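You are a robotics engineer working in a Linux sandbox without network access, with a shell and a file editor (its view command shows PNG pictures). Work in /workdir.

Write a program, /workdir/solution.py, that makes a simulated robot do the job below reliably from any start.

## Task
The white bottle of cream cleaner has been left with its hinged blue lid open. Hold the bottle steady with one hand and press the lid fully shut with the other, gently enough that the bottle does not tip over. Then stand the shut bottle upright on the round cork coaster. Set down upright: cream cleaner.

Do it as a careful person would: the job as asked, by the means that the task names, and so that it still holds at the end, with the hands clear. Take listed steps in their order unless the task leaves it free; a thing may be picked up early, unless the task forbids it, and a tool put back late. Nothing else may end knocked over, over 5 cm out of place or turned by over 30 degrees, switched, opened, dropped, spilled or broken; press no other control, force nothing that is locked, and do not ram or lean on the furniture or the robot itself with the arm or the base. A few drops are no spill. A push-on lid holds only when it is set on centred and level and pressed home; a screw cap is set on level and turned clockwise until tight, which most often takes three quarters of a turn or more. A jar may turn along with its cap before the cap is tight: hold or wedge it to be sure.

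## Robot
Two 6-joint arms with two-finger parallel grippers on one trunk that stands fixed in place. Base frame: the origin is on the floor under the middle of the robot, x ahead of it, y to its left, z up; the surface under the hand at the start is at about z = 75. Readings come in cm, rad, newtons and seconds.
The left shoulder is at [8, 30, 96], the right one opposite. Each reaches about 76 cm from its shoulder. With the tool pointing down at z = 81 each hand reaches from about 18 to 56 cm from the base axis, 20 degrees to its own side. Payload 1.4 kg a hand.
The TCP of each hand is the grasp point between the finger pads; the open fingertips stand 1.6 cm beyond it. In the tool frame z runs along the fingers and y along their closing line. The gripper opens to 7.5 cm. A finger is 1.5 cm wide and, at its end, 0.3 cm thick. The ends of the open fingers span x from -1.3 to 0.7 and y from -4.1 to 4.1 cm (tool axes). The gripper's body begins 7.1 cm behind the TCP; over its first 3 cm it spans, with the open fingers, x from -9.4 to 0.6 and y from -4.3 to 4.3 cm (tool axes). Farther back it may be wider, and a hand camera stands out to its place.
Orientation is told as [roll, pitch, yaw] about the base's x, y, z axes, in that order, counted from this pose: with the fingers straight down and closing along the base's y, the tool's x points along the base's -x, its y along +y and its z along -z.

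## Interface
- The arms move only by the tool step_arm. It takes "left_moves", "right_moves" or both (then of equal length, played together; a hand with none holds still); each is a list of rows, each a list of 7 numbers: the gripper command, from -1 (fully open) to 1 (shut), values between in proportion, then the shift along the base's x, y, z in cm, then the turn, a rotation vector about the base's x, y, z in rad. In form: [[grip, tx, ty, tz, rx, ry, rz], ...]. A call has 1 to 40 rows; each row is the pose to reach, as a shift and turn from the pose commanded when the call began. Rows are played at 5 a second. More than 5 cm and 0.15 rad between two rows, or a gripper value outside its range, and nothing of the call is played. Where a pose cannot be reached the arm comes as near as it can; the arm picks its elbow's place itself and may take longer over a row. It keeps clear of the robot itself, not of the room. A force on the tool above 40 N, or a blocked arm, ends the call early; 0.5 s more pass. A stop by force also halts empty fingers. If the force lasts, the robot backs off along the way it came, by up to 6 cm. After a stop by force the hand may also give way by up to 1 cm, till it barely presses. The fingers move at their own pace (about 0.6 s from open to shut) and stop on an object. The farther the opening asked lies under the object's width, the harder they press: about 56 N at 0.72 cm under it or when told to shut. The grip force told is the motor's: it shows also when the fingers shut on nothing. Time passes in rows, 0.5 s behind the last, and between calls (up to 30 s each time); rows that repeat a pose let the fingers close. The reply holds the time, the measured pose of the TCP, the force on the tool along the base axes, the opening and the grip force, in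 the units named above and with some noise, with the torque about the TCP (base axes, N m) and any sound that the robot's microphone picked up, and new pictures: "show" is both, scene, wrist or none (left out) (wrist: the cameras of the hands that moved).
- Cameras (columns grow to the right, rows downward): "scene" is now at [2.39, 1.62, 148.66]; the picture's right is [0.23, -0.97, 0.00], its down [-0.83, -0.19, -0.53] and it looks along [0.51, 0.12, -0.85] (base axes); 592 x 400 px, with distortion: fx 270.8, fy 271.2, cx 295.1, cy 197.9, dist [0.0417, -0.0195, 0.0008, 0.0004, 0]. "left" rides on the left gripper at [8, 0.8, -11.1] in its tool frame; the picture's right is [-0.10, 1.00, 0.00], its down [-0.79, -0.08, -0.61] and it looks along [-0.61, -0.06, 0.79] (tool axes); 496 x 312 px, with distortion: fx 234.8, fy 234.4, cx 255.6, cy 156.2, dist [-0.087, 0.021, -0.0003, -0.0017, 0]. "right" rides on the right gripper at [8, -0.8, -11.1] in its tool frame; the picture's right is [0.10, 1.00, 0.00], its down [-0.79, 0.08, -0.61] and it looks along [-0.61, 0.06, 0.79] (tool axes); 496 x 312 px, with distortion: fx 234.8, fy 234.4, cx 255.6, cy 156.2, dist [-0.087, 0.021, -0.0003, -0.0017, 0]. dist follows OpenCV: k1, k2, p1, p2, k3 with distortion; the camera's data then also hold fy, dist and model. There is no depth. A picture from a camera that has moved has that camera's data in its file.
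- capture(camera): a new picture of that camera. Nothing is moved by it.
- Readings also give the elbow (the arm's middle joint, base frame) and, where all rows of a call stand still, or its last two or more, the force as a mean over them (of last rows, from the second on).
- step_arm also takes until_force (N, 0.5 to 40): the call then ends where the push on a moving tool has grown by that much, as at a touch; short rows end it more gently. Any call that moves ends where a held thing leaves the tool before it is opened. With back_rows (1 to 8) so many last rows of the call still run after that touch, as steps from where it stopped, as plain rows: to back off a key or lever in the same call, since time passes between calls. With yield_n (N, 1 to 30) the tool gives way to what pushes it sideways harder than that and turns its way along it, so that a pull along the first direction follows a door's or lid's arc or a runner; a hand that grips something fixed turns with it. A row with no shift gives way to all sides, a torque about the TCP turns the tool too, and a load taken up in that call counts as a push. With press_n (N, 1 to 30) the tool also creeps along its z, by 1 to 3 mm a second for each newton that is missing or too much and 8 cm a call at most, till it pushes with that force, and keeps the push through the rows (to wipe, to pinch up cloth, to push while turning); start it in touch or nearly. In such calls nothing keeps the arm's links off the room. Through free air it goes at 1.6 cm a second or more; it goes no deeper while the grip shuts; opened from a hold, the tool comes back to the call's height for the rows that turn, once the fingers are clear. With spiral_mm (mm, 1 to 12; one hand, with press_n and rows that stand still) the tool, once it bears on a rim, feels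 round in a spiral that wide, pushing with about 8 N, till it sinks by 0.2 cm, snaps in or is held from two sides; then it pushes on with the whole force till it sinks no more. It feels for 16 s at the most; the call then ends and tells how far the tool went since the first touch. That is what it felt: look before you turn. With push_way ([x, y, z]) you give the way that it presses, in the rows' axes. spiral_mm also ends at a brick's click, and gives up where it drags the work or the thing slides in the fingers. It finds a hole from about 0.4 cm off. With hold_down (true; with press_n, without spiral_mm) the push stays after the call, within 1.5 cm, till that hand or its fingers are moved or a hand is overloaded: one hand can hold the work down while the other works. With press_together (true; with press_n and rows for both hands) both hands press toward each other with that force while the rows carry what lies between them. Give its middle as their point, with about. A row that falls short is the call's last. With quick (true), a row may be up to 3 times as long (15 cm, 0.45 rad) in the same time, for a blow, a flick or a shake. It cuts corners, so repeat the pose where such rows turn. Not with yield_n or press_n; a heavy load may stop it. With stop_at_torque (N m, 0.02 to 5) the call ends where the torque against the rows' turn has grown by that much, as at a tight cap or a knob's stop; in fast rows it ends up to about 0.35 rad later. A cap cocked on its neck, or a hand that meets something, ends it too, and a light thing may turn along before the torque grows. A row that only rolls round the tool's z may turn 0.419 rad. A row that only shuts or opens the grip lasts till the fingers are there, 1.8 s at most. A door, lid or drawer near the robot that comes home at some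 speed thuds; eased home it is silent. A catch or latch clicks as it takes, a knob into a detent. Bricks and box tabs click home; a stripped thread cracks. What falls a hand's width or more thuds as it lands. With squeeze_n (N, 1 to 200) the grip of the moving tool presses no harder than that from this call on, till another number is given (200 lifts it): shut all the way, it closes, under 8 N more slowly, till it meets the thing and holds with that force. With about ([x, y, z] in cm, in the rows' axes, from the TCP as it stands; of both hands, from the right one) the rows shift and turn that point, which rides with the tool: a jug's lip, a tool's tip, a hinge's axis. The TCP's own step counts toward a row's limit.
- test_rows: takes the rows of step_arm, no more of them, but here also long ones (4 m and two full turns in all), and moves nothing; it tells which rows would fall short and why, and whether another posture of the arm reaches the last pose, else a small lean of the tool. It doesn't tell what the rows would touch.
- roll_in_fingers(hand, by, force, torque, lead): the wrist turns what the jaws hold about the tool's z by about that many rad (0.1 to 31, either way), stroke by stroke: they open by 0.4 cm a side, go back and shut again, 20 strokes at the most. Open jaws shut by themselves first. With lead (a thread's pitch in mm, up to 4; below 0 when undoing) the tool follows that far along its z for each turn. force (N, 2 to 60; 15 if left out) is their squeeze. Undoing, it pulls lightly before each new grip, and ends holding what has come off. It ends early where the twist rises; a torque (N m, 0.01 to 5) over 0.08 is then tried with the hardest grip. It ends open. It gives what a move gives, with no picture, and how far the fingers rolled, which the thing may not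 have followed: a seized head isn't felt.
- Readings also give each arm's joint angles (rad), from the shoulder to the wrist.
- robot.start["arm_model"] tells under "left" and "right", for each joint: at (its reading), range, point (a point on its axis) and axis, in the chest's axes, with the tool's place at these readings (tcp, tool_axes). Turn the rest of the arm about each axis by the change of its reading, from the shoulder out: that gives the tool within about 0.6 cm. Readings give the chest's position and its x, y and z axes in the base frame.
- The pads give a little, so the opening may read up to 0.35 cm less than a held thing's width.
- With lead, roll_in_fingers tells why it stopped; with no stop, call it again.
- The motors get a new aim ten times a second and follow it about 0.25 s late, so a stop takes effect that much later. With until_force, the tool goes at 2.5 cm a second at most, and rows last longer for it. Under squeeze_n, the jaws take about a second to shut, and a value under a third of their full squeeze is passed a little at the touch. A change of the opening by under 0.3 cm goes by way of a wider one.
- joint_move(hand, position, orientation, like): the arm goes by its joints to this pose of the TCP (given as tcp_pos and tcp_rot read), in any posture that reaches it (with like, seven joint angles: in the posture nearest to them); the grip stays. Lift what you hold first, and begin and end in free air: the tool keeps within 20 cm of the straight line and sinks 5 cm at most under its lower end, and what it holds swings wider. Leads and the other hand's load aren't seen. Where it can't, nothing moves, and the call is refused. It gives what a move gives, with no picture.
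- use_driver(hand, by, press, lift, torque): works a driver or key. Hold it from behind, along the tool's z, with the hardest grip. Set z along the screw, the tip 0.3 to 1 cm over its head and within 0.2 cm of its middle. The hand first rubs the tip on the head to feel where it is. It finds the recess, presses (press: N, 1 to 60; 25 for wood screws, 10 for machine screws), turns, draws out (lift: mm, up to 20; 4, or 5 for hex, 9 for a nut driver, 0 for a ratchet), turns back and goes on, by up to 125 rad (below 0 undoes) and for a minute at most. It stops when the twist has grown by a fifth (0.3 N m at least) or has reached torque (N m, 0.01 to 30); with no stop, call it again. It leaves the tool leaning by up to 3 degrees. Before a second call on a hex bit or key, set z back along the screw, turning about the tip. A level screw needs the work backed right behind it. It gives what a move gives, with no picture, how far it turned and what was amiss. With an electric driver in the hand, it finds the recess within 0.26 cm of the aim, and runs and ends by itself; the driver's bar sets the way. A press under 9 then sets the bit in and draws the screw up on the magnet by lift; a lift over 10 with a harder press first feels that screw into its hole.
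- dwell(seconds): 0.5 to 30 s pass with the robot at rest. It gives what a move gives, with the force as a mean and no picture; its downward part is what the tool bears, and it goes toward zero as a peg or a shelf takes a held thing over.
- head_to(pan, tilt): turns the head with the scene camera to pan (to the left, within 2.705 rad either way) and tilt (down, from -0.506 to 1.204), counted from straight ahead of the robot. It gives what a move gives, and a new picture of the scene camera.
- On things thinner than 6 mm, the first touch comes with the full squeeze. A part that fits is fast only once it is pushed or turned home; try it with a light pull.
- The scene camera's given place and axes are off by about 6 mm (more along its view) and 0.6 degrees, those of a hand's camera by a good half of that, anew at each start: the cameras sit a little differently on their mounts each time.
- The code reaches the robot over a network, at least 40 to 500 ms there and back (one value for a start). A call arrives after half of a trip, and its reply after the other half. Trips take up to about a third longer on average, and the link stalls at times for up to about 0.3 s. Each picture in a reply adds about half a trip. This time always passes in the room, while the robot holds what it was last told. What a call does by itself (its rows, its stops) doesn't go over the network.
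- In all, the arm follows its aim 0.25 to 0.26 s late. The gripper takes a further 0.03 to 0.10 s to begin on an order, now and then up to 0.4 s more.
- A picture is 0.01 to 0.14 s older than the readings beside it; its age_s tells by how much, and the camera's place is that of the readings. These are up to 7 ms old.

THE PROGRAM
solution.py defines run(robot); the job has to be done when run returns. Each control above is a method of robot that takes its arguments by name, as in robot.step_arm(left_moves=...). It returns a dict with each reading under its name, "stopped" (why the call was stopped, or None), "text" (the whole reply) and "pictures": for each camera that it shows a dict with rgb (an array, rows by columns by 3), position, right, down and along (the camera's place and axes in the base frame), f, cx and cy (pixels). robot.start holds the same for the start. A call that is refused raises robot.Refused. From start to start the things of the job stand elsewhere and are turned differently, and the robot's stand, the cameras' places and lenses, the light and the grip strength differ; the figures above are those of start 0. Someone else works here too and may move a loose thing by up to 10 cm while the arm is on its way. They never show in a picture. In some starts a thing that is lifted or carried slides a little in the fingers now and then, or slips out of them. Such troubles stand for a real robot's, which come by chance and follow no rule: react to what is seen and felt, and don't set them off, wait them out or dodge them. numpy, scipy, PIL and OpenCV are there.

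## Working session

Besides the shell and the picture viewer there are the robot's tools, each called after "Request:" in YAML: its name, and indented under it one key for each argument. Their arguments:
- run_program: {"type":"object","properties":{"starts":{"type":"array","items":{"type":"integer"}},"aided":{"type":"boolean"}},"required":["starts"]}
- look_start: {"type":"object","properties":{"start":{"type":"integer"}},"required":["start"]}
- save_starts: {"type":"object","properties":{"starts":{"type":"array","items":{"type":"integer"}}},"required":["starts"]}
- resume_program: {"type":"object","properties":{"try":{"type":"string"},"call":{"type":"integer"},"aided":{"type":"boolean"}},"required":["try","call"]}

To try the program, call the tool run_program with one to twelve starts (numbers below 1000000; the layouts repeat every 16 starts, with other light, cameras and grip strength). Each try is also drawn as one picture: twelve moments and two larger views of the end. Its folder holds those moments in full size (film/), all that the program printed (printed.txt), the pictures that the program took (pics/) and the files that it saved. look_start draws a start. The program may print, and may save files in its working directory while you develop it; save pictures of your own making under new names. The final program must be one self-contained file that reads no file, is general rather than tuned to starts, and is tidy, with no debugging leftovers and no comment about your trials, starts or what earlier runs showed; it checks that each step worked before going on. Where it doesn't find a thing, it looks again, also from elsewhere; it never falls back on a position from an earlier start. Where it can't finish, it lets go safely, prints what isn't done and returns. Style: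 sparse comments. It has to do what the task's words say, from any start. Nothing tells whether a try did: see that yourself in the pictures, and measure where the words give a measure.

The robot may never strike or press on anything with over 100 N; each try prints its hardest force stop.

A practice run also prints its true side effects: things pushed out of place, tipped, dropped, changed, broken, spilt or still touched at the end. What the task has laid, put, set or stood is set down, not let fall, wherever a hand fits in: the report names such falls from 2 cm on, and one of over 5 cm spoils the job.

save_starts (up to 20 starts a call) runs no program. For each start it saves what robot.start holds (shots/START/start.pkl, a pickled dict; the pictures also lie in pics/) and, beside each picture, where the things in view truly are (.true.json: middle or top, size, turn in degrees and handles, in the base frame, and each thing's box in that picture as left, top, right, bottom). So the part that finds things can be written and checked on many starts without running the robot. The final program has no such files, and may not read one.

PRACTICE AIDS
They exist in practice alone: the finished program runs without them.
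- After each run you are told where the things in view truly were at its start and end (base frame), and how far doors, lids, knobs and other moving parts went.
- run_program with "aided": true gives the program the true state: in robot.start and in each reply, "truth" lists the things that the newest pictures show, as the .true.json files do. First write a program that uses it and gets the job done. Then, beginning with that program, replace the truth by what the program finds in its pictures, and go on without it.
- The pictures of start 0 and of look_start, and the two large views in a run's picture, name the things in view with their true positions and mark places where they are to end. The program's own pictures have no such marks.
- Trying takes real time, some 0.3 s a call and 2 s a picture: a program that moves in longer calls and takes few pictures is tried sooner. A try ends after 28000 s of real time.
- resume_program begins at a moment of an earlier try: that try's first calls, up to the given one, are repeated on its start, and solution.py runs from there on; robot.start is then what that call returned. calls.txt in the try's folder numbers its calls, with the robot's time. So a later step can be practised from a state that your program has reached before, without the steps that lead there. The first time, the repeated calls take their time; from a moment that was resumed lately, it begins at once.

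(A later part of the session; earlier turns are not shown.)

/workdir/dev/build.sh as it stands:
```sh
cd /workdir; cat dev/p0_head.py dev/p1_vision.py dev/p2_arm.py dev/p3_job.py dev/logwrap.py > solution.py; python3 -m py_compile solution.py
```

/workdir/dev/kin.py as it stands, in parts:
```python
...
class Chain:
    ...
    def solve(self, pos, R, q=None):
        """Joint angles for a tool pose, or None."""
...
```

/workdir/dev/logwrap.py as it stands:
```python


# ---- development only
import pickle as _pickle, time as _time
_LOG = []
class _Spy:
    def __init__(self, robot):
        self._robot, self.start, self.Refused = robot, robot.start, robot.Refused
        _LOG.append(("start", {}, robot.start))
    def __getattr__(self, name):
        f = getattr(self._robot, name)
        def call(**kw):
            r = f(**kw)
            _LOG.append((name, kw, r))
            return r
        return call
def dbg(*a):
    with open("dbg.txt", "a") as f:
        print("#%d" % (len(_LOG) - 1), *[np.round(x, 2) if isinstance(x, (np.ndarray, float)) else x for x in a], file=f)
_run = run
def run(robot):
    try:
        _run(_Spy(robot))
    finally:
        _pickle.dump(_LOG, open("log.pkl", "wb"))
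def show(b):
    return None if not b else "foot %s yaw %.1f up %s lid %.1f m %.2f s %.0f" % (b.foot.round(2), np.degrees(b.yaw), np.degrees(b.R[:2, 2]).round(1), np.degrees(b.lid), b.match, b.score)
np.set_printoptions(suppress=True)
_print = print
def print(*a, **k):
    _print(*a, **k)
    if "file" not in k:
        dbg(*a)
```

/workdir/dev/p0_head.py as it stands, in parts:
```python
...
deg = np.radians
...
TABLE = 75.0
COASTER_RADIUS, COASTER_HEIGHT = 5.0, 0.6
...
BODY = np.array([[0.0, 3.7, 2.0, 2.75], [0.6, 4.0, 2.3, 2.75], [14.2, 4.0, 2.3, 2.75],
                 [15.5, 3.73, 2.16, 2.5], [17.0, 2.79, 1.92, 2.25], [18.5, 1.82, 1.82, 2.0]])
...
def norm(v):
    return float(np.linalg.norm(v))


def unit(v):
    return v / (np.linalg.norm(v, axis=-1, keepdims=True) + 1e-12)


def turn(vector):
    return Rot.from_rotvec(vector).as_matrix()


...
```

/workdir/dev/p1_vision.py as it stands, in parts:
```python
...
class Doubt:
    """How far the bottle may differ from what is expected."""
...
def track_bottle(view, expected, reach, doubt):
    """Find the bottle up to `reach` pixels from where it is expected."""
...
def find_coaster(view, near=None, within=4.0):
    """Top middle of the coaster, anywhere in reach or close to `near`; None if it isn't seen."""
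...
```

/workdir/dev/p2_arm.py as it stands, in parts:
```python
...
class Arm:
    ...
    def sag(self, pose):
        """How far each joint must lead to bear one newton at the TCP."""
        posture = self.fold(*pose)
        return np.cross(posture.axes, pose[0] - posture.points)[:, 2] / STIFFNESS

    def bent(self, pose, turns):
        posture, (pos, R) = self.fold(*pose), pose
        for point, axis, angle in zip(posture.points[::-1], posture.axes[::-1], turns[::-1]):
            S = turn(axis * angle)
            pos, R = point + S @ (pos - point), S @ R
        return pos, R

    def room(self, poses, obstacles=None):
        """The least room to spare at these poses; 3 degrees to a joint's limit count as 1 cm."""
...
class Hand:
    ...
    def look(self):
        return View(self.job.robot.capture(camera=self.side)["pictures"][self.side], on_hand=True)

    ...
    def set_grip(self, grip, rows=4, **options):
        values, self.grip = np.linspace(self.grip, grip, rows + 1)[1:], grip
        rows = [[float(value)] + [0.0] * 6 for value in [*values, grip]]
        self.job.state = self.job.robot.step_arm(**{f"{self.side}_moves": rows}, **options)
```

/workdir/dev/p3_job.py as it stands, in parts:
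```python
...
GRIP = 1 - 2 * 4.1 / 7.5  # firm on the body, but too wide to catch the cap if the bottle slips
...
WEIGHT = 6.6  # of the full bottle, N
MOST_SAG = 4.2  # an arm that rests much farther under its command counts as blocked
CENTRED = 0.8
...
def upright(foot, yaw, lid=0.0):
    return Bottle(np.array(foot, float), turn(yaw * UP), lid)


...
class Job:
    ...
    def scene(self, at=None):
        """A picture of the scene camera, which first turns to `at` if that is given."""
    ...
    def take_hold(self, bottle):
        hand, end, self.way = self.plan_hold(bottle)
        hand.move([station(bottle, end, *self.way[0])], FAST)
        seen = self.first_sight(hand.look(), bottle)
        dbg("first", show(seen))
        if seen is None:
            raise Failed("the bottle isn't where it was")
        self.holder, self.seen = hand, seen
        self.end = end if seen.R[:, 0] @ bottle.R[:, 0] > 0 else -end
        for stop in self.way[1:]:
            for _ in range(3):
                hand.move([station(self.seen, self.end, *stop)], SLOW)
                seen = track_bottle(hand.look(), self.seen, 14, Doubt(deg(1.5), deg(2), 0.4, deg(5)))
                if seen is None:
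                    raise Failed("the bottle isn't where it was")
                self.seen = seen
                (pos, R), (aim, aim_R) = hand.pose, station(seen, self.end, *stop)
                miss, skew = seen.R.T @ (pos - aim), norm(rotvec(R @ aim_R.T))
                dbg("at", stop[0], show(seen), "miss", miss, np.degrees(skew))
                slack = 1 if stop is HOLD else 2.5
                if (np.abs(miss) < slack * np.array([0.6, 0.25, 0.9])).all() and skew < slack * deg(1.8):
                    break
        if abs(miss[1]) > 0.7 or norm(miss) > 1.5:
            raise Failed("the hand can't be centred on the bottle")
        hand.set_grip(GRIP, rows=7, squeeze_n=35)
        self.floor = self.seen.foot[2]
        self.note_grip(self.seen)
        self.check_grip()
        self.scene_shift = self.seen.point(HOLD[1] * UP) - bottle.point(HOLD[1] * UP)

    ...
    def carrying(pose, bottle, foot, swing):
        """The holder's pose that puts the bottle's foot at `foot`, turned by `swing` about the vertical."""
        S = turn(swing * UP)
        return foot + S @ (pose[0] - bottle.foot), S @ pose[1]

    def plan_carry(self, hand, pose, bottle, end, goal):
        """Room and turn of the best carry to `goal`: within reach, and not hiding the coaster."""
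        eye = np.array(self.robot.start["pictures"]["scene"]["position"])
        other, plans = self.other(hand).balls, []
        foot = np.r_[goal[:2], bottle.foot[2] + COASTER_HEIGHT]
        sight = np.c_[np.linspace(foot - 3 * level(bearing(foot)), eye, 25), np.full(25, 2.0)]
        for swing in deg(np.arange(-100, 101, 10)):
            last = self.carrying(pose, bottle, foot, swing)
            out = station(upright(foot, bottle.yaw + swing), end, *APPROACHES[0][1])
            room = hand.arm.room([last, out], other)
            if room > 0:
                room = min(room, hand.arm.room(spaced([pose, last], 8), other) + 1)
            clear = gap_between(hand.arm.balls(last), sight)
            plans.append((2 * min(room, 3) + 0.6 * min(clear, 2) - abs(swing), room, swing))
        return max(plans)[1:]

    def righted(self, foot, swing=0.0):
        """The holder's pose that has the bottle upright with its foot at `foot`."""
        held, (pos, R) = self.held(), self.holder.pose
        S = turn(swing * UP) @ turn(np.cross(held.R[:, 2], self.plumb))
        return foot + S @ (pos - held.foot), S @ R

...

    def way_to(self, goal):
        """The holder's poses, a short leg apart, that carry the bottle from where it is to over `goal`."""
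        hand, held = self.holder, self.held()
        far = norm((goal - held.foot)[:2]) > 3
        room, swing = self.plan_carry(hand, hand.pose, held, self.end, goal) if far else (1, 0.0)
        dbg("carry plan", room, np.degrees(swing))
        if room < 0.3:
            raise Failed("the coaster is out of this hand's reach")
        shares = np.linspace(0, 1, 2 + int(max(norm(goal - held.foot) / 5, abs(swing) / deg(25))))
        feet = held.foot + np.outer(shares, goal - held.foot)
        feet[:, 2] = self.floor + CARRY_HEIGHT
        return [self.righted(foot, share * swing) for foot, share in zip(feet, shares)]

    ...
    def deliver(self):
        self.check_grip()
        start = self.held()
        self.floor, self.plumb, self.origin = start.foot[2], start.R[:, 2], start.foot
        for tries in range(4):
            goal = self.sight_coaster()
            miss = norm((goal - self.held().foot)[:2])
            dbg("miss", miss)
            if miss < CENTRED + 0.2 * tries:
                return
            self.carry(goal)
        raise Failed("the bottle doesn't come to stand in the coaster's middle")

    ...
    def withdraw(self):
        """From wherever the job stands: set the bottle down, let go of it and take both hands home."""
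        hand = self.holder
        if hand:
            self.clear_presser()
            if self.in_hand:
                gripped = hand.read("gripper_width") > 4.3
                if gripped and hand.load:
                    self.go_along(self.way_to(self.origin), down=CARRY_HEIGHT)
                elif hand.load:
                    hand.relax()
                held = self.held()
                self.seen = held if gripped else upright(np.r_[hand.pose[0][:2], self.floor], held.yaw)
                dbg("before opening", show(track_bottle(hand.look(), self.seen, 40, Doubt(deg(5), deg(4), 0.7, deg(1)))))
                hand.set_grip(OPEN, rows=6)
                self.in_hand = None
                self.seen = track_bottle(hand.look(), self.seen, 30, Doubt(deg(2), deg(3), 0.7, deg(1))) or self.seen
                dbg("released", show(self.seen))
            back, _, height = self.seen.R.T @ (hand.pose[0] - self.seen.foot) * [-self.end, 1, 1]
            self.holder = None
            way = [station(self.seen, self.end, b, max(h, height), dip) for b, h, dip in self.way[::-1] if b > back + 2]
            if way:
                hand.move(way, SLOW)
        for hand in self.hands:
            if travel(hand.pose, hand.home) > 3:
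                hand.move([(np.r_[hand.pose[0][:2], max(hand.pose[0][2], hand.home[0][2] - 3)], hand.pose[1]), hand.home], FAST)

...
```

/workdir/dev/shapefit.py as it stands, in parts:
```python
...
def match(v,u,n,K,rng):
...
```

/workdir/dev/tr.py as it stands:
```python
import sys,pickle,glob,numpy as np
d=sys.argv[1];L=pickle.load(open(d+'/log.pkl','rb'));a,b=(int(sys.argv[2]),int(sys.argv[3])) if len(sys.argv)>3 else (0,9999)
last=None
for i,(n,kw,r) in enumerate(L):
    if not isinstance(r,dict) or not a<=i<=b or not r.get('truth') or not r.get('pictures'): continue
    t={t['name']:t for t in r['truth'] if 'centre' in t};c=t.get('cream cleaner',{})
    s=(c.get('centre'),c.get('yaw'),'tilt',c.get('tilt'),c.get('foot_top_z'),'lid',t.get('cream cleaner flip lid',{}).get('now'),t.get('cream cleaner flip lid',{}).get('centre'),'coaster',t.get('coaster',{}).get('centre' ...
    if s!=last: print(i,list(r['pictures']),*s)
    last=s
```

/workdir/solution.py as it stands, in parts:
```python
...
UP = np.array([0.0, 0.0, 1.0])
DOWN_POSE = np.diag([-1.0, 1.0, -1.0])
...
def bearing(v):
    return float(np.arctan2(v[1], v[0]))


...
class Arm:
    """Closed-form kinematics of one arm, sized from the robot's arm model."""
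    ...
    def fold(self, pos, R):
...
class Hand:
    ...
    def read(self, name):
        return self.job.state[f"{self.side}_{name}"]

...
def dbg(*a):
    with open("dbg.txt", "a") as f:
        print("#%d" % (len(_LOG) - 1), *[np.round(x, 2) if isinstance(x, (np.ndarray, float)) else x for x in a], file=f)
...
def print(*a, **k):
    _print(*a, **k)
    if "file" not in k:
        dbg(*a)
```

```bash
cd /workdir && for s in 1 6 12; do echo == $s; sed -n '/after/,$p' runs/018_start$s/dbg.txt | cut -c1-175; done; python dev/tr.py runs/018_start1 30 70
```

```text
== 1
#29 after True foot [41.15 -7.71 73.3 ] yaw -179.4 up [3.7 3.8] lid 0.3 m 0.55 s 14
#30 right move err [-0.3  -0.25  0.15] [-0.16  0.34 -0.16] load 0.0 0.89 lead 0.27 None
#30 width 4.54 25.0
#31 grip foot [40.32 -8.06 76.68] yaw -178.5 up [-1.4  7. ] lid -0.0 m 0.60 s 30 [-0.    0.23 12.26]
#32 sight foot [44.47 -4.63 73.06] yaw 178.5 up [ 0.9 -3.7] lid -0.0 m 0.45 s 9 None expected [43.86 -7.48 75.  ]
#32 Trouble: the coaster isn't where it was
#33 before opening foot [40.32 -8.06 76.68] yaw -178.6 up [-1.3  7. ] lid -0.0 m 0.61 s 29
#35 released foot [40.36 -8.06 76.66] yaw -178.4 up [-1.4  6.2] lid -0.0 m 0.62 s 36
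#36 left move err [ 0.18 -0.11  0.38] [-0.62 -0.69  0.11] load 0.0 -1.01 lead 0.43 None
#37 left move err [-0.07 -0.06 -0.01] [-0.    0.19  0.  ] load 0.0 0.27 lead 0.22 None
#38 survey foot [43.54 -6.03 74.98] yaw -179.4 up [0.  0.2] lid -5.7 m 0.74 s 63 [39.73  5.06 75.6 ]
#38 plan right -1 1 5.31
#39 right move err [ 0.05  0.07 -0.13] [0.09 0.18 0.35] load 0.0 -0.1 lead 0.36 None
#40 first foot [42.82 -8.85 73.88] yaw -179.3 up [3.6 4.9] lid -0.2 m 0.82 s 43
#41 right move err [ 0.08 -0.08 -0.03] [-0.14 -0.1  -0.57] load 0.0 -0.01 lead 0.59 None
#42 at 7 foot [42.61 -8.2  73.76] yaw -179.5 up [4.2 4.7] lid -1.8 m 0.86 s 44 miss [-0.1   0.67 -0.03] 0.87
#43 right move err [0.05 0.22 0.01] [ 0.22 -0.07  0.27] load 0.0 -0.19 lead 0.2 None
#44 at 7 foot [42.56 -8.14 73.88] yaw -179.8 up [4.2 4.8] lid -1.6 m 0.85 s 44 miss [-0.1  -0.07 -0.1 ] 0.73
#45 right move err [-0.04 -0.1   0.07] [-0.33  0.59  0.28] load 0.0 1.07 lead 0.36 None
#46 at 0.0 foot [42.91 -7.33 73.77] yaw 179.2 up [4.2 4.4] lid -1.6 m 0.63 s 37 miss [0.38 0.84 0.08] 1.57
#47 right move err [0.12 0.19 0.24] [ 0.66 -0.8  -0.02] load 0.0 -1.09 lead 0.27 None
#48 at 0.0 foot [42.92 -7.13 73.91] yaw 179.2 up [3.7 4.5] lid -1.6 m 0.62 s 38 miss [-0.21  0.02  0.11] 0.77
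#49 width 4.49 24.9
#50 grip foot [42.88 -7.15 73.92] yaw 178.9 up [4.  4.4] lid -1.6 m 0.56 s 30 [-0.23 -0.04 12.12]
#50 width 4.49 24.9
#51 grip foot [42.88 -7.16 73.92] yaw 178.8 up [4.1 4.4] lid -1.6 m 0.56 s 30 [-0.22 -0.04 12.11]
#52 sight None [39.57  4.95 75.6 ] expected [42.71 -6.93 75.  ]
#52 miss 12.3
#52 carry plan 5.15 80.0
#53 right move err [-0.26  0.2   0.78] [ 1.42 -0.94  1.12] load 0.0 -1.58 lead 1.46 None
#54 right move err [-0.02 -0.05  0.05] [ 0.38 -0.32  0.28] load 0.0 -0.65 lead 0.7 None
#54 width 4.45 23.7
#55 grip foot [39.49  4.97 74.67] yaw -100.5 up [-4.3  2.8] lid -1.6 m 0.53 s 30 [-0.53  0.08 12.77]
#55 clearance 0.19
#56 sight foot [38.8   4.48 76.3 ] yaw -101.0 up [-5.3  2.9] lid -0.1 m 0.54 s 42 [39.6   5.18 75.6 ] expected [39.31  5.21 75.75]
#56 miss 0.85
#57 before opening foot [39.5   4.96 74.66] yaw -100.6 up [-4.4  2.7] lid -1.6 m 0.51 s 30
#59 released foot [39.5   4.97 74.67] yaw -100.5 up [-4.3  2.8] lid -1.6 m 0.53 s 30
#60 right move err [-0.03 -0.09 -0.31] [-0.59 -0.2  -0.55] load 0.0 0.08 lead 0.94 None
#61 right move err [ 0.14  0.01 -0.07] [0.12 0.08 0.01] load 0.0 -0.15 lead 0.25 None
#62 survey foot [40.02  5.12 74.99] yaw -98.7 up [-0.   0.3] lid -5.7 m 0.93 s 100 [39.63  5.05 75.6 ]
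#62 Done: the lid is shut and the bottle stands on the coaster.
== 6
#27 after True foot [48.53 -3.03 75.62] yaw 68.6 up [-4.3  1. ] lid -1.8 m 0.60 s 26
#28 left move err [ 0.02 -0.16  0.3 ] [ 0.69 -0.29  0.11] load 0.0 0.1 lead 0.51 None
#28 width 4.54 37.5
#29 grip foot [45.11 -0.15 77.46] yaw 71.0 up [-1.4 -3.3] lid -0.0 m 0.68 s 30 [-0.12 -0.15 11.72]
#30 sight foot [46.44 -0.99 74.44] yaw 70.0 up [ 2.9 -0.2] lid 0.0 m 0.52 s 48 [51.97 13.03 75.6 ] expected [47.57 -0.29 75.  ]
#30 miss 15.18
#30 carry plan 6.75 0.0
#31 right move err [0.18 0.3  0.42] [ 0.87 -0.45 -0.39] load 0.0 -0.74 lead 1.01 None
#32 right move err [0.02 0.   0.01] [ 0.04  0.11 -0.13] load 0.0 0.01 lead 0.56 None
#32 width 4.54 37.0
#33 grip foot [51.22 14.3  78.58] yaw 71.0 up [-1.9 -4.6] lid -0.0 m 0.65 s 30 [-0.01 -0.18 11.65]
#33 clearance 1.03
#34 sight foot [54.8  13.46 73.55] yaw 70.7 up [1.2 0.8] lid -0.1 m 0.54 s 59 [51.8 13.2 75.6] expected [52.21 13.47 76.11]
#34 miss 1.25
#34 carry plan 1 0.0
#35 right move err [0.04 0.17 0.52] [ 0.74 -0.39 -0.35] load 0.0 -0.63 lead 1.38 None
#36 right move err [0.01 0.03 0.05] [ 0.13  0.03 -0.01] load 0.0 -0.08 lead 0.91 None
#36 width 4.54 37.2
#37 grip foot [50.1  14.85 78.64] yaw 70.3 up [-1.7 -4.6] lid -0.0 m 0.65 s 32 [ 0.   -0.16 11.66]
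#37 clearance 1.1
#38 sight foot [53.32 13.79 74.09] yaw 69.2 up [0.9 1.1] lid -0.1 m 0.48 s 51 [51.78 13.33 75.6 ] expected [51.93 13.63 76.18]
#38 miss 0.2
#39 before opening foot [49.99 15.05 78.66] yaw 72.3 up [-1.5 -4.5] lid -0.0 m 0.70 s 35
#41 released foot [49.96 15.02 78.66] yaw 72.6 up [-1.  -5.1] lid -0.0 m 0.73 s 35
#42 right move err [-0.27 -0.02 -0.57] [-0.3   0.68  0.09] load 0.0 0.13 lead 0.64 None
#43 right move err [0.46 0.08 0.69] [-1.11 -1.02  0.46] load 0.0 -0.52 lead 0.55 None
#44 survey foot [53.07 13.53 74.89] yaw 69.0 up [ 0.1 -0. ] lid -2.5 m 0.76 s 99 [51.79 13.03 75.6 ]
#44 Done: the lid is shut and the bottle stands on the coaster.
== 12
#23 after True foot [57.26 -5.91 75.09] yaw 22.3 up [-4.3 -1.4] lid -1.8 m 0.84 s 26
#24 left move err [0.02 0.04 0.58] [ 0.69 -0.24 -0.63] load 0.0 0.61 lead 0.84 None
#24 width 4.51 28.3
#25 grip foot [54.57 -4.73 76.83] yaw 21.7 up [-1.6 -5.4] lid -0.0 m 0.57 s 26 [ 0.47  0.27 12.75]
#26 sight foot [55.78 -6.98 74.66] yaw 24.1 up [ 0.  -0.2] lid -0.0 m 0.41 s 35 [69.39  2.13 75.6 ] expected [56.29 -5.8  75.  ]
#26 miss 16.55
#26 carry plan 7.07 10.0
#27 right move err [-0.01 -0.04  0.22] [ 0.15 -0.32  0.13] load 0.0 -0.29 lead 0.94 None
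#28 right move err [0.02 0.   0.06] [ 0.14 -0.44  0.11] load 0.0 -0.41 lead 0.79 None
#28 width 4.51 29.1
#29 grip foot [68.43  4.34 77.73] yaw 32.4 up [-1.1 -5.8] lid 0.0 m 0.59 s 26 [ 0.54  0.23 12.73]
#29 clearance 0.86
#30 sight foot [69.99  2.32 75.12] yaw 35.8 up [ 0.3 -0.7] lid -0.0 m 0.43 s 42 [69.38  2.18 75.6 ] expected [69.41  2.12 75.9 ]
#30 miss 0.12
#31 before opening foot [68.43  4.32 77.72] yaw 32.3 up [-1.  -5.8] lid 0.0 m 0.56 s 25
#33 released foot [68.41  4.36 77.75] yaw 32.6 up [-1.7 -5.2] lid 0.0 m 0.59 s 29
#34 right move err [ 0.03 -0.05 -0.33] [ 0.02  0.37 -0.1 ] load 0.0 0.02 lead 0.45 None
#35 right move err [-0.09 -0.03  0.21] [-0.2   0.02  0.2 ] load 0.0 0.44 lead 0.05 None
#36 survey foot [70.35  2.43 74.9 ] yaw 36.2 up [0.1 0. ] lid -3.1 m 0.58 s 83 [69.39  2.25 75.6 ]
#36 Done: the lid is shut and the bottle stands on the coaster.
31 ['left'] [42.1, -5.6, 85.3] 180.0 tilt 1 [75.0, 95.6] lid -0.0 [42.1, -5.5, 96.1] coaster [38.5, 5.4, 75.3]
35 ['left'] [42.1, -5.8, 85.3] 180.0 tilt 0 [75.0, 95.5] lid -0.0 [42.1, -5.7, 96.0] coaster [38.5, 5.4, 75.3]
55 ['right'] [37.1, 5.5, 86.0] -100.0 tilt 7 [75.4, 96.5] lid -0.0 [35.8, 5.6, 96.6] coaster [38.5, 5.4, 75.3]
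59 ['right'] [38.4, 5.4, 85.8] -99.0 tilt 0 [75.6, 96.1] lid -0.0 [38.3, 5.4, 96.6] coaster [38.5, 5.4, 75.3]
62 ['scene'] [38.4, 5.4, 85.8] -100.0 tilt 0 [75.6, 96.1] lid -0.0 [38.3, 5.4, 96.6] coaster [38.5, 5.4, 75.3]
```

View /workdir/runs/018_start1/film.png

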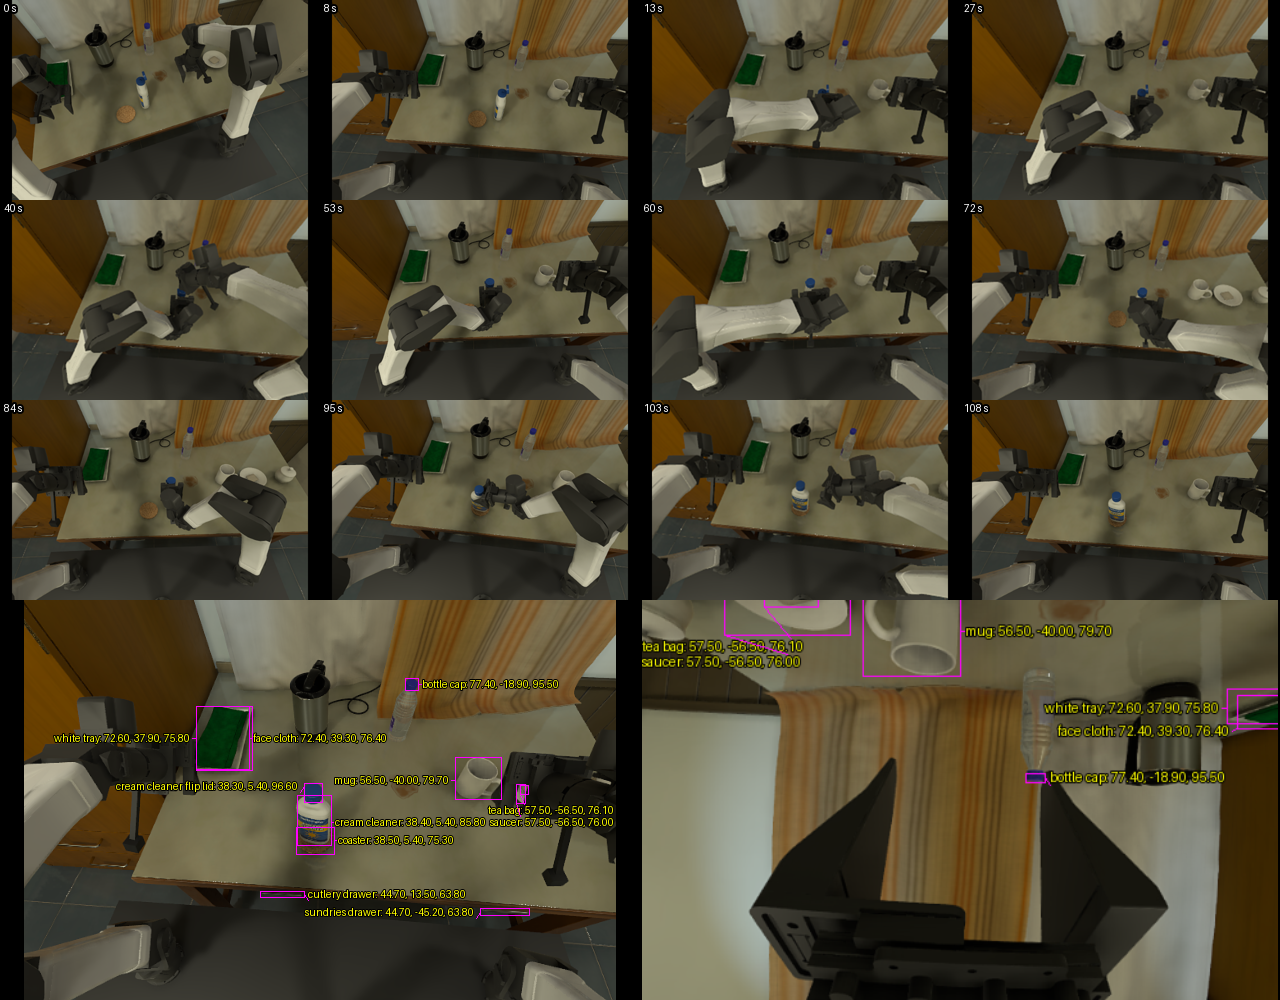

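```bash
cd /workdir && cat > dev/t_plumb.py <<'EOF'
import sys,re,pickle,glob; sys.path.insert(0,'.')
from solution import *
for d in sorted(sum([glob.glob('runs/'+a) for a in sys.argv[1:]],[])):
    L=pickle.load(open(d+'/log.pkl','rb'));arms={s:Arm(L[0][2],s) for s in('left','right')}
    try: txt=open(d+'/dbg.txt').read()
    except: txt=open(d+'/printed.txt').read()
    print(d)
    for l in txt.split('\n'):
        m=re.match(r'#(\d+) (first|at [\d.]+|after \w+|released) foot .*? up \[(.*?)\]',l)
        if not m: continue
        i=int(m[1]);side=L[i][1].get('camera')
        if side not in arms: continue
        st=next(r for n,k,r in L[i::-1] if 'left_tcp_pos' in r)
        pose=np.array(st[side+'_tcp_pos']),Rot.from_euler('xyz',st[side+'_tcp_rot']).as_matrix()@DOWN_POSE
        P=arms[side].fold(*pose);up=np.array(m[3].split(),float)
        A=np.array([np.cross(P.axes[k],UP)[:2] for k in (3,5)]).T
        print('  ',side[0],m[2][:8].ljust(8),'az %4.0f hd %4.0f'%(np.degrees(P.angles[0]),np.degrees(bearing(pose[1][:,2]))),'up',up,'pitch,roll',np.linalg.solve(A,up).round(1))
EOF
python dev/t_plumb.py '018*' '007*' | awk '!($2=="at" && $3!="0.0")'; cat dev/t_scene.py
```

```text
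runs/007_start1
   l first    az  -67 hd   -0 up [-1.6  6.2] pitch,roll [-4.2 -2.8]
   l at 0.0   az  -63 hd   -1 up [-1.8  6.3] pitch,roll [-4.  -2.8]
   l at 0.0   az  -63 hd   -1 up [-1.9  6.2] pitch,roll [-4.2 -2.6]
   l at 0.0   az  -63 hd    0 up [-1.3  6.2] pitch,roll [-2.8 -3.9]
   r after Tr az   25 hd   50 up [3.6 3.9] pitch,roll [ 5.9 -3.4]
   l released az  -62 hd    1 up [-4.4  6.3] pitch,roll [-9.4  2. ]
   r first    az   50 hd    5 up [3.9 4.8] pitch,roll [ 6.1 -0.1]
   r at 0.0   az   40 hd    3 up [4.1 4.1] pitch,roll [ 5.4 -0.7]
   r at 0.0   az   41 hd    2 up [4.  4.1] pitch,roll [ 5.3 -0.7]
   r at 0.0   az   41 hd    2 up [3.8 4.2] pitch,roll [ 5.1 -0.9]
   r released az   34 hd   84 up [2.8 2.9] pitch,roll [ 5.  -1.5]
   r first    az   15 hd   85 up [3.7 2. ] pitch,roll [ 6.9 -3.4]
   r at 0.0   az   33 hd   85 up [2.8 1.8] pitch,roll [3.3 0. ]
   r released az   32 hd   84 up [2.7 1.6] pitch,roll [3.  0.1]
runs/007_start12
   r first    az   24 hd   25 up [-2.7 -5.3] pitch,roll [-4.7  4.3]
   r at 0.0   az   27 hd   24 up [-0.9 -4.8] pitch,roll [-2.8  4. ]
   l after Tr az  -20 hd  -80 up [-4.5 -1.3] pitch,roll [1.1 6.4]
   r released az   27 hd   24 up [-2.4 -5.6] pitch,roll [-4.5  4.2]
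runs/007_start2
   l first    az  -58 hd  -13 up [1.2 1.3] pitch,roll [ 1.2 -2.7]
   l at 0.0   az  -44 hd  -13 up [0.8 1.4] pitch,roll [ 0.5 -1.9]
   r after Tr az   24 hd   60 up [-1.2  2.1] pitch,roll [ 1.5 -4.5]
   l released az    5 hd  -24 up [0.7 0.8] pitch,roll [ 0.4 -0.9]
runs/007_start3
   l first    az  -22 hd  -77 up [ 1.9 -0.6] pitch,roll [ 1.8 -0.3]
   l at 0.0   az  -35 hd  -78 up [ 1.9 -0.5] pitch,roll [ 1.2 -1. ]
   r after Tr az    2 hd   71 up [-2.2 -0.5] pitch,roll [-3.3  1.4]
   l released az  -16 hd  -77 up [ 1.7 -0.4] pitch,roll [ 1.6 -0.2]
runs/007_start6
   r first    az    5 hd   71 up [-2.1 -3.5] pitch,roll [-10.1   9.5]
   r at 0.0   az   23 hd   72 up [-1.5 -3.5] pitch,roll [-5.8  4.2]
   r at 0.0   az   23 hd   71 up [-1.7 -4.1] pitch,roll [-6.5  4.6]
   l after Tr az  -25 hd  -81 up [-4.7  1.1] pitch,roll [-3.3  2.6]
   r released az   37 hd   69 up [-1.2 -5.9] pitch,roll [-7.   5.1]
runs/007_start7
   r first    az   53 hd   18 up [4.7 4.5] pitch,roll [7.2 1.5]
   r at 0.0   az   41 hd   20 up [2.7 3.3] pitch,roll [ 3.9 -0.8]
   r at 0.0   az   42 hd   18 up [2.5 3.3] pitch,roll [ 3.7 -0.9]
   l after Tr az  -27 hd -100 up [-1.5  0.7] pitch,roll [-1.4  0.3]
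   r released az   37 hd   59 up [2.2 2.1] pitch,roll [ 3.2 -0.4]
runs/018_start1
   l first    az  -67 hd   -0 up [-1.6  6.3] pitch,roll [-4.2 -2.9]
   l at 0.0   az  -63 hd   -0 up [-1.4  6.3] pitch,roll [-3.1 -3.6]
   l at 0.0   az  -62 hd   -0 up [-1.5  6.3] pitch,roll [-3.3 -3.5]
   l at 0.0   az  -62 hd   -0 up [-1.2  6.2] pitch,roll [-2.6 -4. ]
   r after Tr az   25 hd   50 up [3.7 3.8] pitch,roll [ 5.9 -3.1]
   l released az  -62 hd   -1 up [-1.4  6.2] pitch,roll [-3.1 -3.6]
   r first    az   58 hd    1 up [3.6 4.9] pitch,roll [6.7 0.9]
   r at 0.0   az   45 hd   -1 up [4.2 4.4] pitch,roll [ 6.  -0.2]
   r at 0.0   az   46 hd   -2 up [3.7 4.5] pitch,roll [ 5.3 -0.7]
   r released az   36 hd   79 up [-4.3  2.8] pitch,roll [ 2.6 -6.8]
runs/018_start12
   r first    az   24 hd   26 up [-2.7 -5.3] pitch,roll [-4.7  4.3]
   r at 0.0   az   27 hd   25 up [-2.1 -5.5] pitch,roll [-4.2  4. ]
   l after Tr az  -20 hd  -80 up [-4.3 -1.4] pitch,roll [1.3 6.4]
   r released az   26 hd   35 up [-1.7 -5.2] pitch,roll [-4.4  4. ]
runs/018_start6
   r first    az    4 hd   73 up [-2.  -3.4] pitch,roll [-10.6  10.1]
   r at 0.0   az   23 hd   72 up [-1.5 -3.5] pitch,roll [-5.8  4.1]
   r at 0.0   az   23 hd   71 up [-1.3 -3.4] pitch,roll [-5.4  4. ]
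   l after Tr az  -25 hd  -81 up [-4.3  1. ] pitch,roll [-3.   2.4]
   r released az   38 hd   69 up [-1.  -5.1] pitch,roll [-6.   4.1]
exec(open('dev/lib.py').read())
E=[]
for i in sorted(int(d.split('/')[1]) for d in glob.glob('shots/*')):
    pic=pickle.load(open(f'shots/{i}/start.pkl','rb'))['pictures']['scene']
    th={t['name']:t for t in json.load(open(f'shots/{i}/pics/000_scene.true.json'))['things'] if 'centre' in t}
    v=View(pic,False);b=find_bottle(v);c=th['cream cleaner'];t=time.time();k=find_coaster(v);t=time.time()-t
    if b is None or k is None: print(i,'NONE',b,k);continue
    eb=(b.foot-c['centre'])[:2];ek=(k-th['coaster']['centre'])[:2]
    # what is found with the coaster painted out
    p2=dict(pic);im=pic['rgb'].copy();l,tp,r,bt=th['coaster']['box'];im[tp-1:bt+2,l-1:r+2]=im[bt+4,l];p2['rgb']=im
    f=find_coaster(View(p2,False))
    if f is not None: print(i,'FALSE coaster',f)
    E.append([*eb,*ek,*(ek-eb),np.degrees(wrap(b.yaw-deg(c['yaw']))),b.match,t])
E=np.array(E);np.set_printoptions(precision=2,suppress=True,linewidth=150);print(len(E));print(E.min(0));print(E.mean(0));print(E.max(0));print(E.std(0))
```

```bash
cd /workdir && python dev/t_scene.py
```

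```text
36
[-1.32 -1.8  -1.6  -1.69 -0.61 -0.51 -3.71  0.51  0.07]
[ 0.11 -0.11 -0.13 -0.14 -0.24 -0.03 -0.27  0.73  0.09]
[1.38 1.09 1.27 1.14 0.15 0.36 1.27 0.95 0.1 ]
[0.75 0.73 0.81 0.71 0.19 0.19 1.05 0.12 0.01]
```

```bash
cd /workdir && python - <<'EOF'
s=open('dev/p3_job.py').read()
s=s.replace("MOST_SAG = 4.2","MOST_SAG = 0.0")
s=s.replace('''        hand.set_grip(GRIP, rows=7, squeeze_n=35)
        self.floor = self.seen.foot[2]
''','''        self.stood = self.seen, hand.pose
        self.floor = self.seen.foot[2]
        hand.set_grip(GRIP, rows=7, squeeze_n=35)
''')
a=s.index('    def righted(self'); b=s.index('    def way_to(self')
s=s[:a]+'''    def plumb(self, pose):
        """The true vertical as the holder's readings have it at `pose`: they err in the arm's pitch and the wrist's roll."""
        bottle, first = self.stood
        then, now = (np.cross(self.holder.arm.fold(*p).axes[[3, 5]], UP) for p in (first, pose))
        errors = np.linalg.solve(then @ then.T + 0.03 * np.eye(2), then @ bottle.R[:, 2])
        return unit(bottle.R[:, 2] + errors @ (now - then))

    def righted(self, foot, swing=0.0):
        """The holder's pose that has the bottle upright with its foot at `foot`."""
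        held = self.held()
        pos, R = self.carrying(self.holder.pose, held, foot, swing)
        S = turn(np.cross(R @ self.in_hand.R[:, 2], self.plumb((pos, R))))
        return foot + S @ (pos - foot), S @ R

    def clearance(self):
        """Height of the held bottle's lowest edge over the table."""
        held = self.held()
        return held.foot[2] - self.floor - BODY[0, 1] * norm(held.R[:, 2] - self.plumb(self.holder.pose))

    def sight_coaster(self):
        """The coaster's place in the holder's frame, from a picture that also shows the held bottle."""
        held = self.held()
        foot = held.foot - self.scene_shift
        foot[2] = TABLE + COASTER_HEIGHT * (norm((foot - self.coaster)[:2]) < COASTER_RADIUS + 2)
        view = self.scene((foot + self.coaster) / 2 + 8 * UP)
        bottle = track_bottle(view, upright(foot, held.yaw), 14, Doubt(deg(2), deg(4), 0.15, deg(1)))
        if bottle and bottle.score > 20:
            self.scene_shift = held.foot - bottle.foot
        for search in ((self.coaster,), (), (self.coaster, 11)):
            coaster = find_coaster(view, *search)
            if coaster is not None:
                self.coaster = coaster
                break
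        dbg("sight", show(bottle), coaster, "expected", foot)
        return np.r_[(self.coaster + self.scene_shift)[:2], self.floor + COASTER_HEIGHT]

'''+s[b:]
s=s.replace('''        start = self.held()
        self.floor, self.plumb, self.origin = start.foot[2], start.R[:, 2], start.foot
''','''        self.origin = self.held().foot
''')
s=s.replace('''            room = hand.arm.room([last, out], other)
''','''            room = hand.arm.room([last, out, hand.arm.bent(last, (WEIGHT + 2) * hand.arm.sag(last))], other)
''')
s=s.replace('''                self.seen = held if gripped else upright(np.r_[hand.pose[0][:2], self.floor], held.yaw)
''','''                foot = held.foot if gripped else np.r_[hand.pose[0][:2] - 17 * self.plumb(hand.pose)[:2], self.floor]
                self.seen = replace(held, foot=foot, R=turn(np.cross(held.R[:, 2], self.plumb(hand.pose))) @ held.R)
''')
s=s.replace('''track_bottle(hand.look(), self.seen, 30, Doubt(deg(2), deg(3), 0.7, deg(1))) or self.seen
                dbg("released", show(self.seen))''','''track_bottle(hand.look(), self.seen, 40, Doubt(deg(3), deg(3), 0.7, deg(1))) or self.seen
                dbg("released", show(self.seen), np.degrees(self.plumb(hand.pose)[:2]))''')
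open('dev/p3_job.py','w').write(s)
EOF
sh dev/build.sh && python -c "import solution"
cat > dev/sumup.py <<'EOF'
import sys,glob,re,pickle,numpy as np
for d in sorted(glob.glob('runs/%s_*'%sys.argv[1]),key=lambda d:int(d.split('start')[1])):
    t=open(d+'/dbg.txt').read().split('\n');out=[]
    for l in t:
        w=l.split()
        if len(w)<2: continue
        if w[1]=='plan': out.append('| %s%s'%(w[2][0].upper(),w[4]))
        elif w[1]=='after': out.append('lid:'+w[2][0]+(re.search(r'lid (\S+)',l)[1] if 'lid' in l else 'None'))
        elif w[1]=='miss': out.append('miss '+w[2])
        elif w[1]=='carry': out.append('sw%s'%w[4][:-2])
        elif w[1]=='grip': out.append('h%.1f'%float(l.replace(']','').split()[-1]) if 'foot' in l else 'hNone')
        elif w[1]=='sight': out.append('s'+(re.search(r' s (\S+)',l)[1] if ' s ' in l else 'None')+('' if 'None expected' not in l else '/noC'))
        elif w[1]=='Trouble:': out.append('<<'+l[:110]+'>>')
        elif w[1] in('Done:','Not'): out.append(w[1])
    print(d[5:],*out)
EOF
```

```text
(no output)
```

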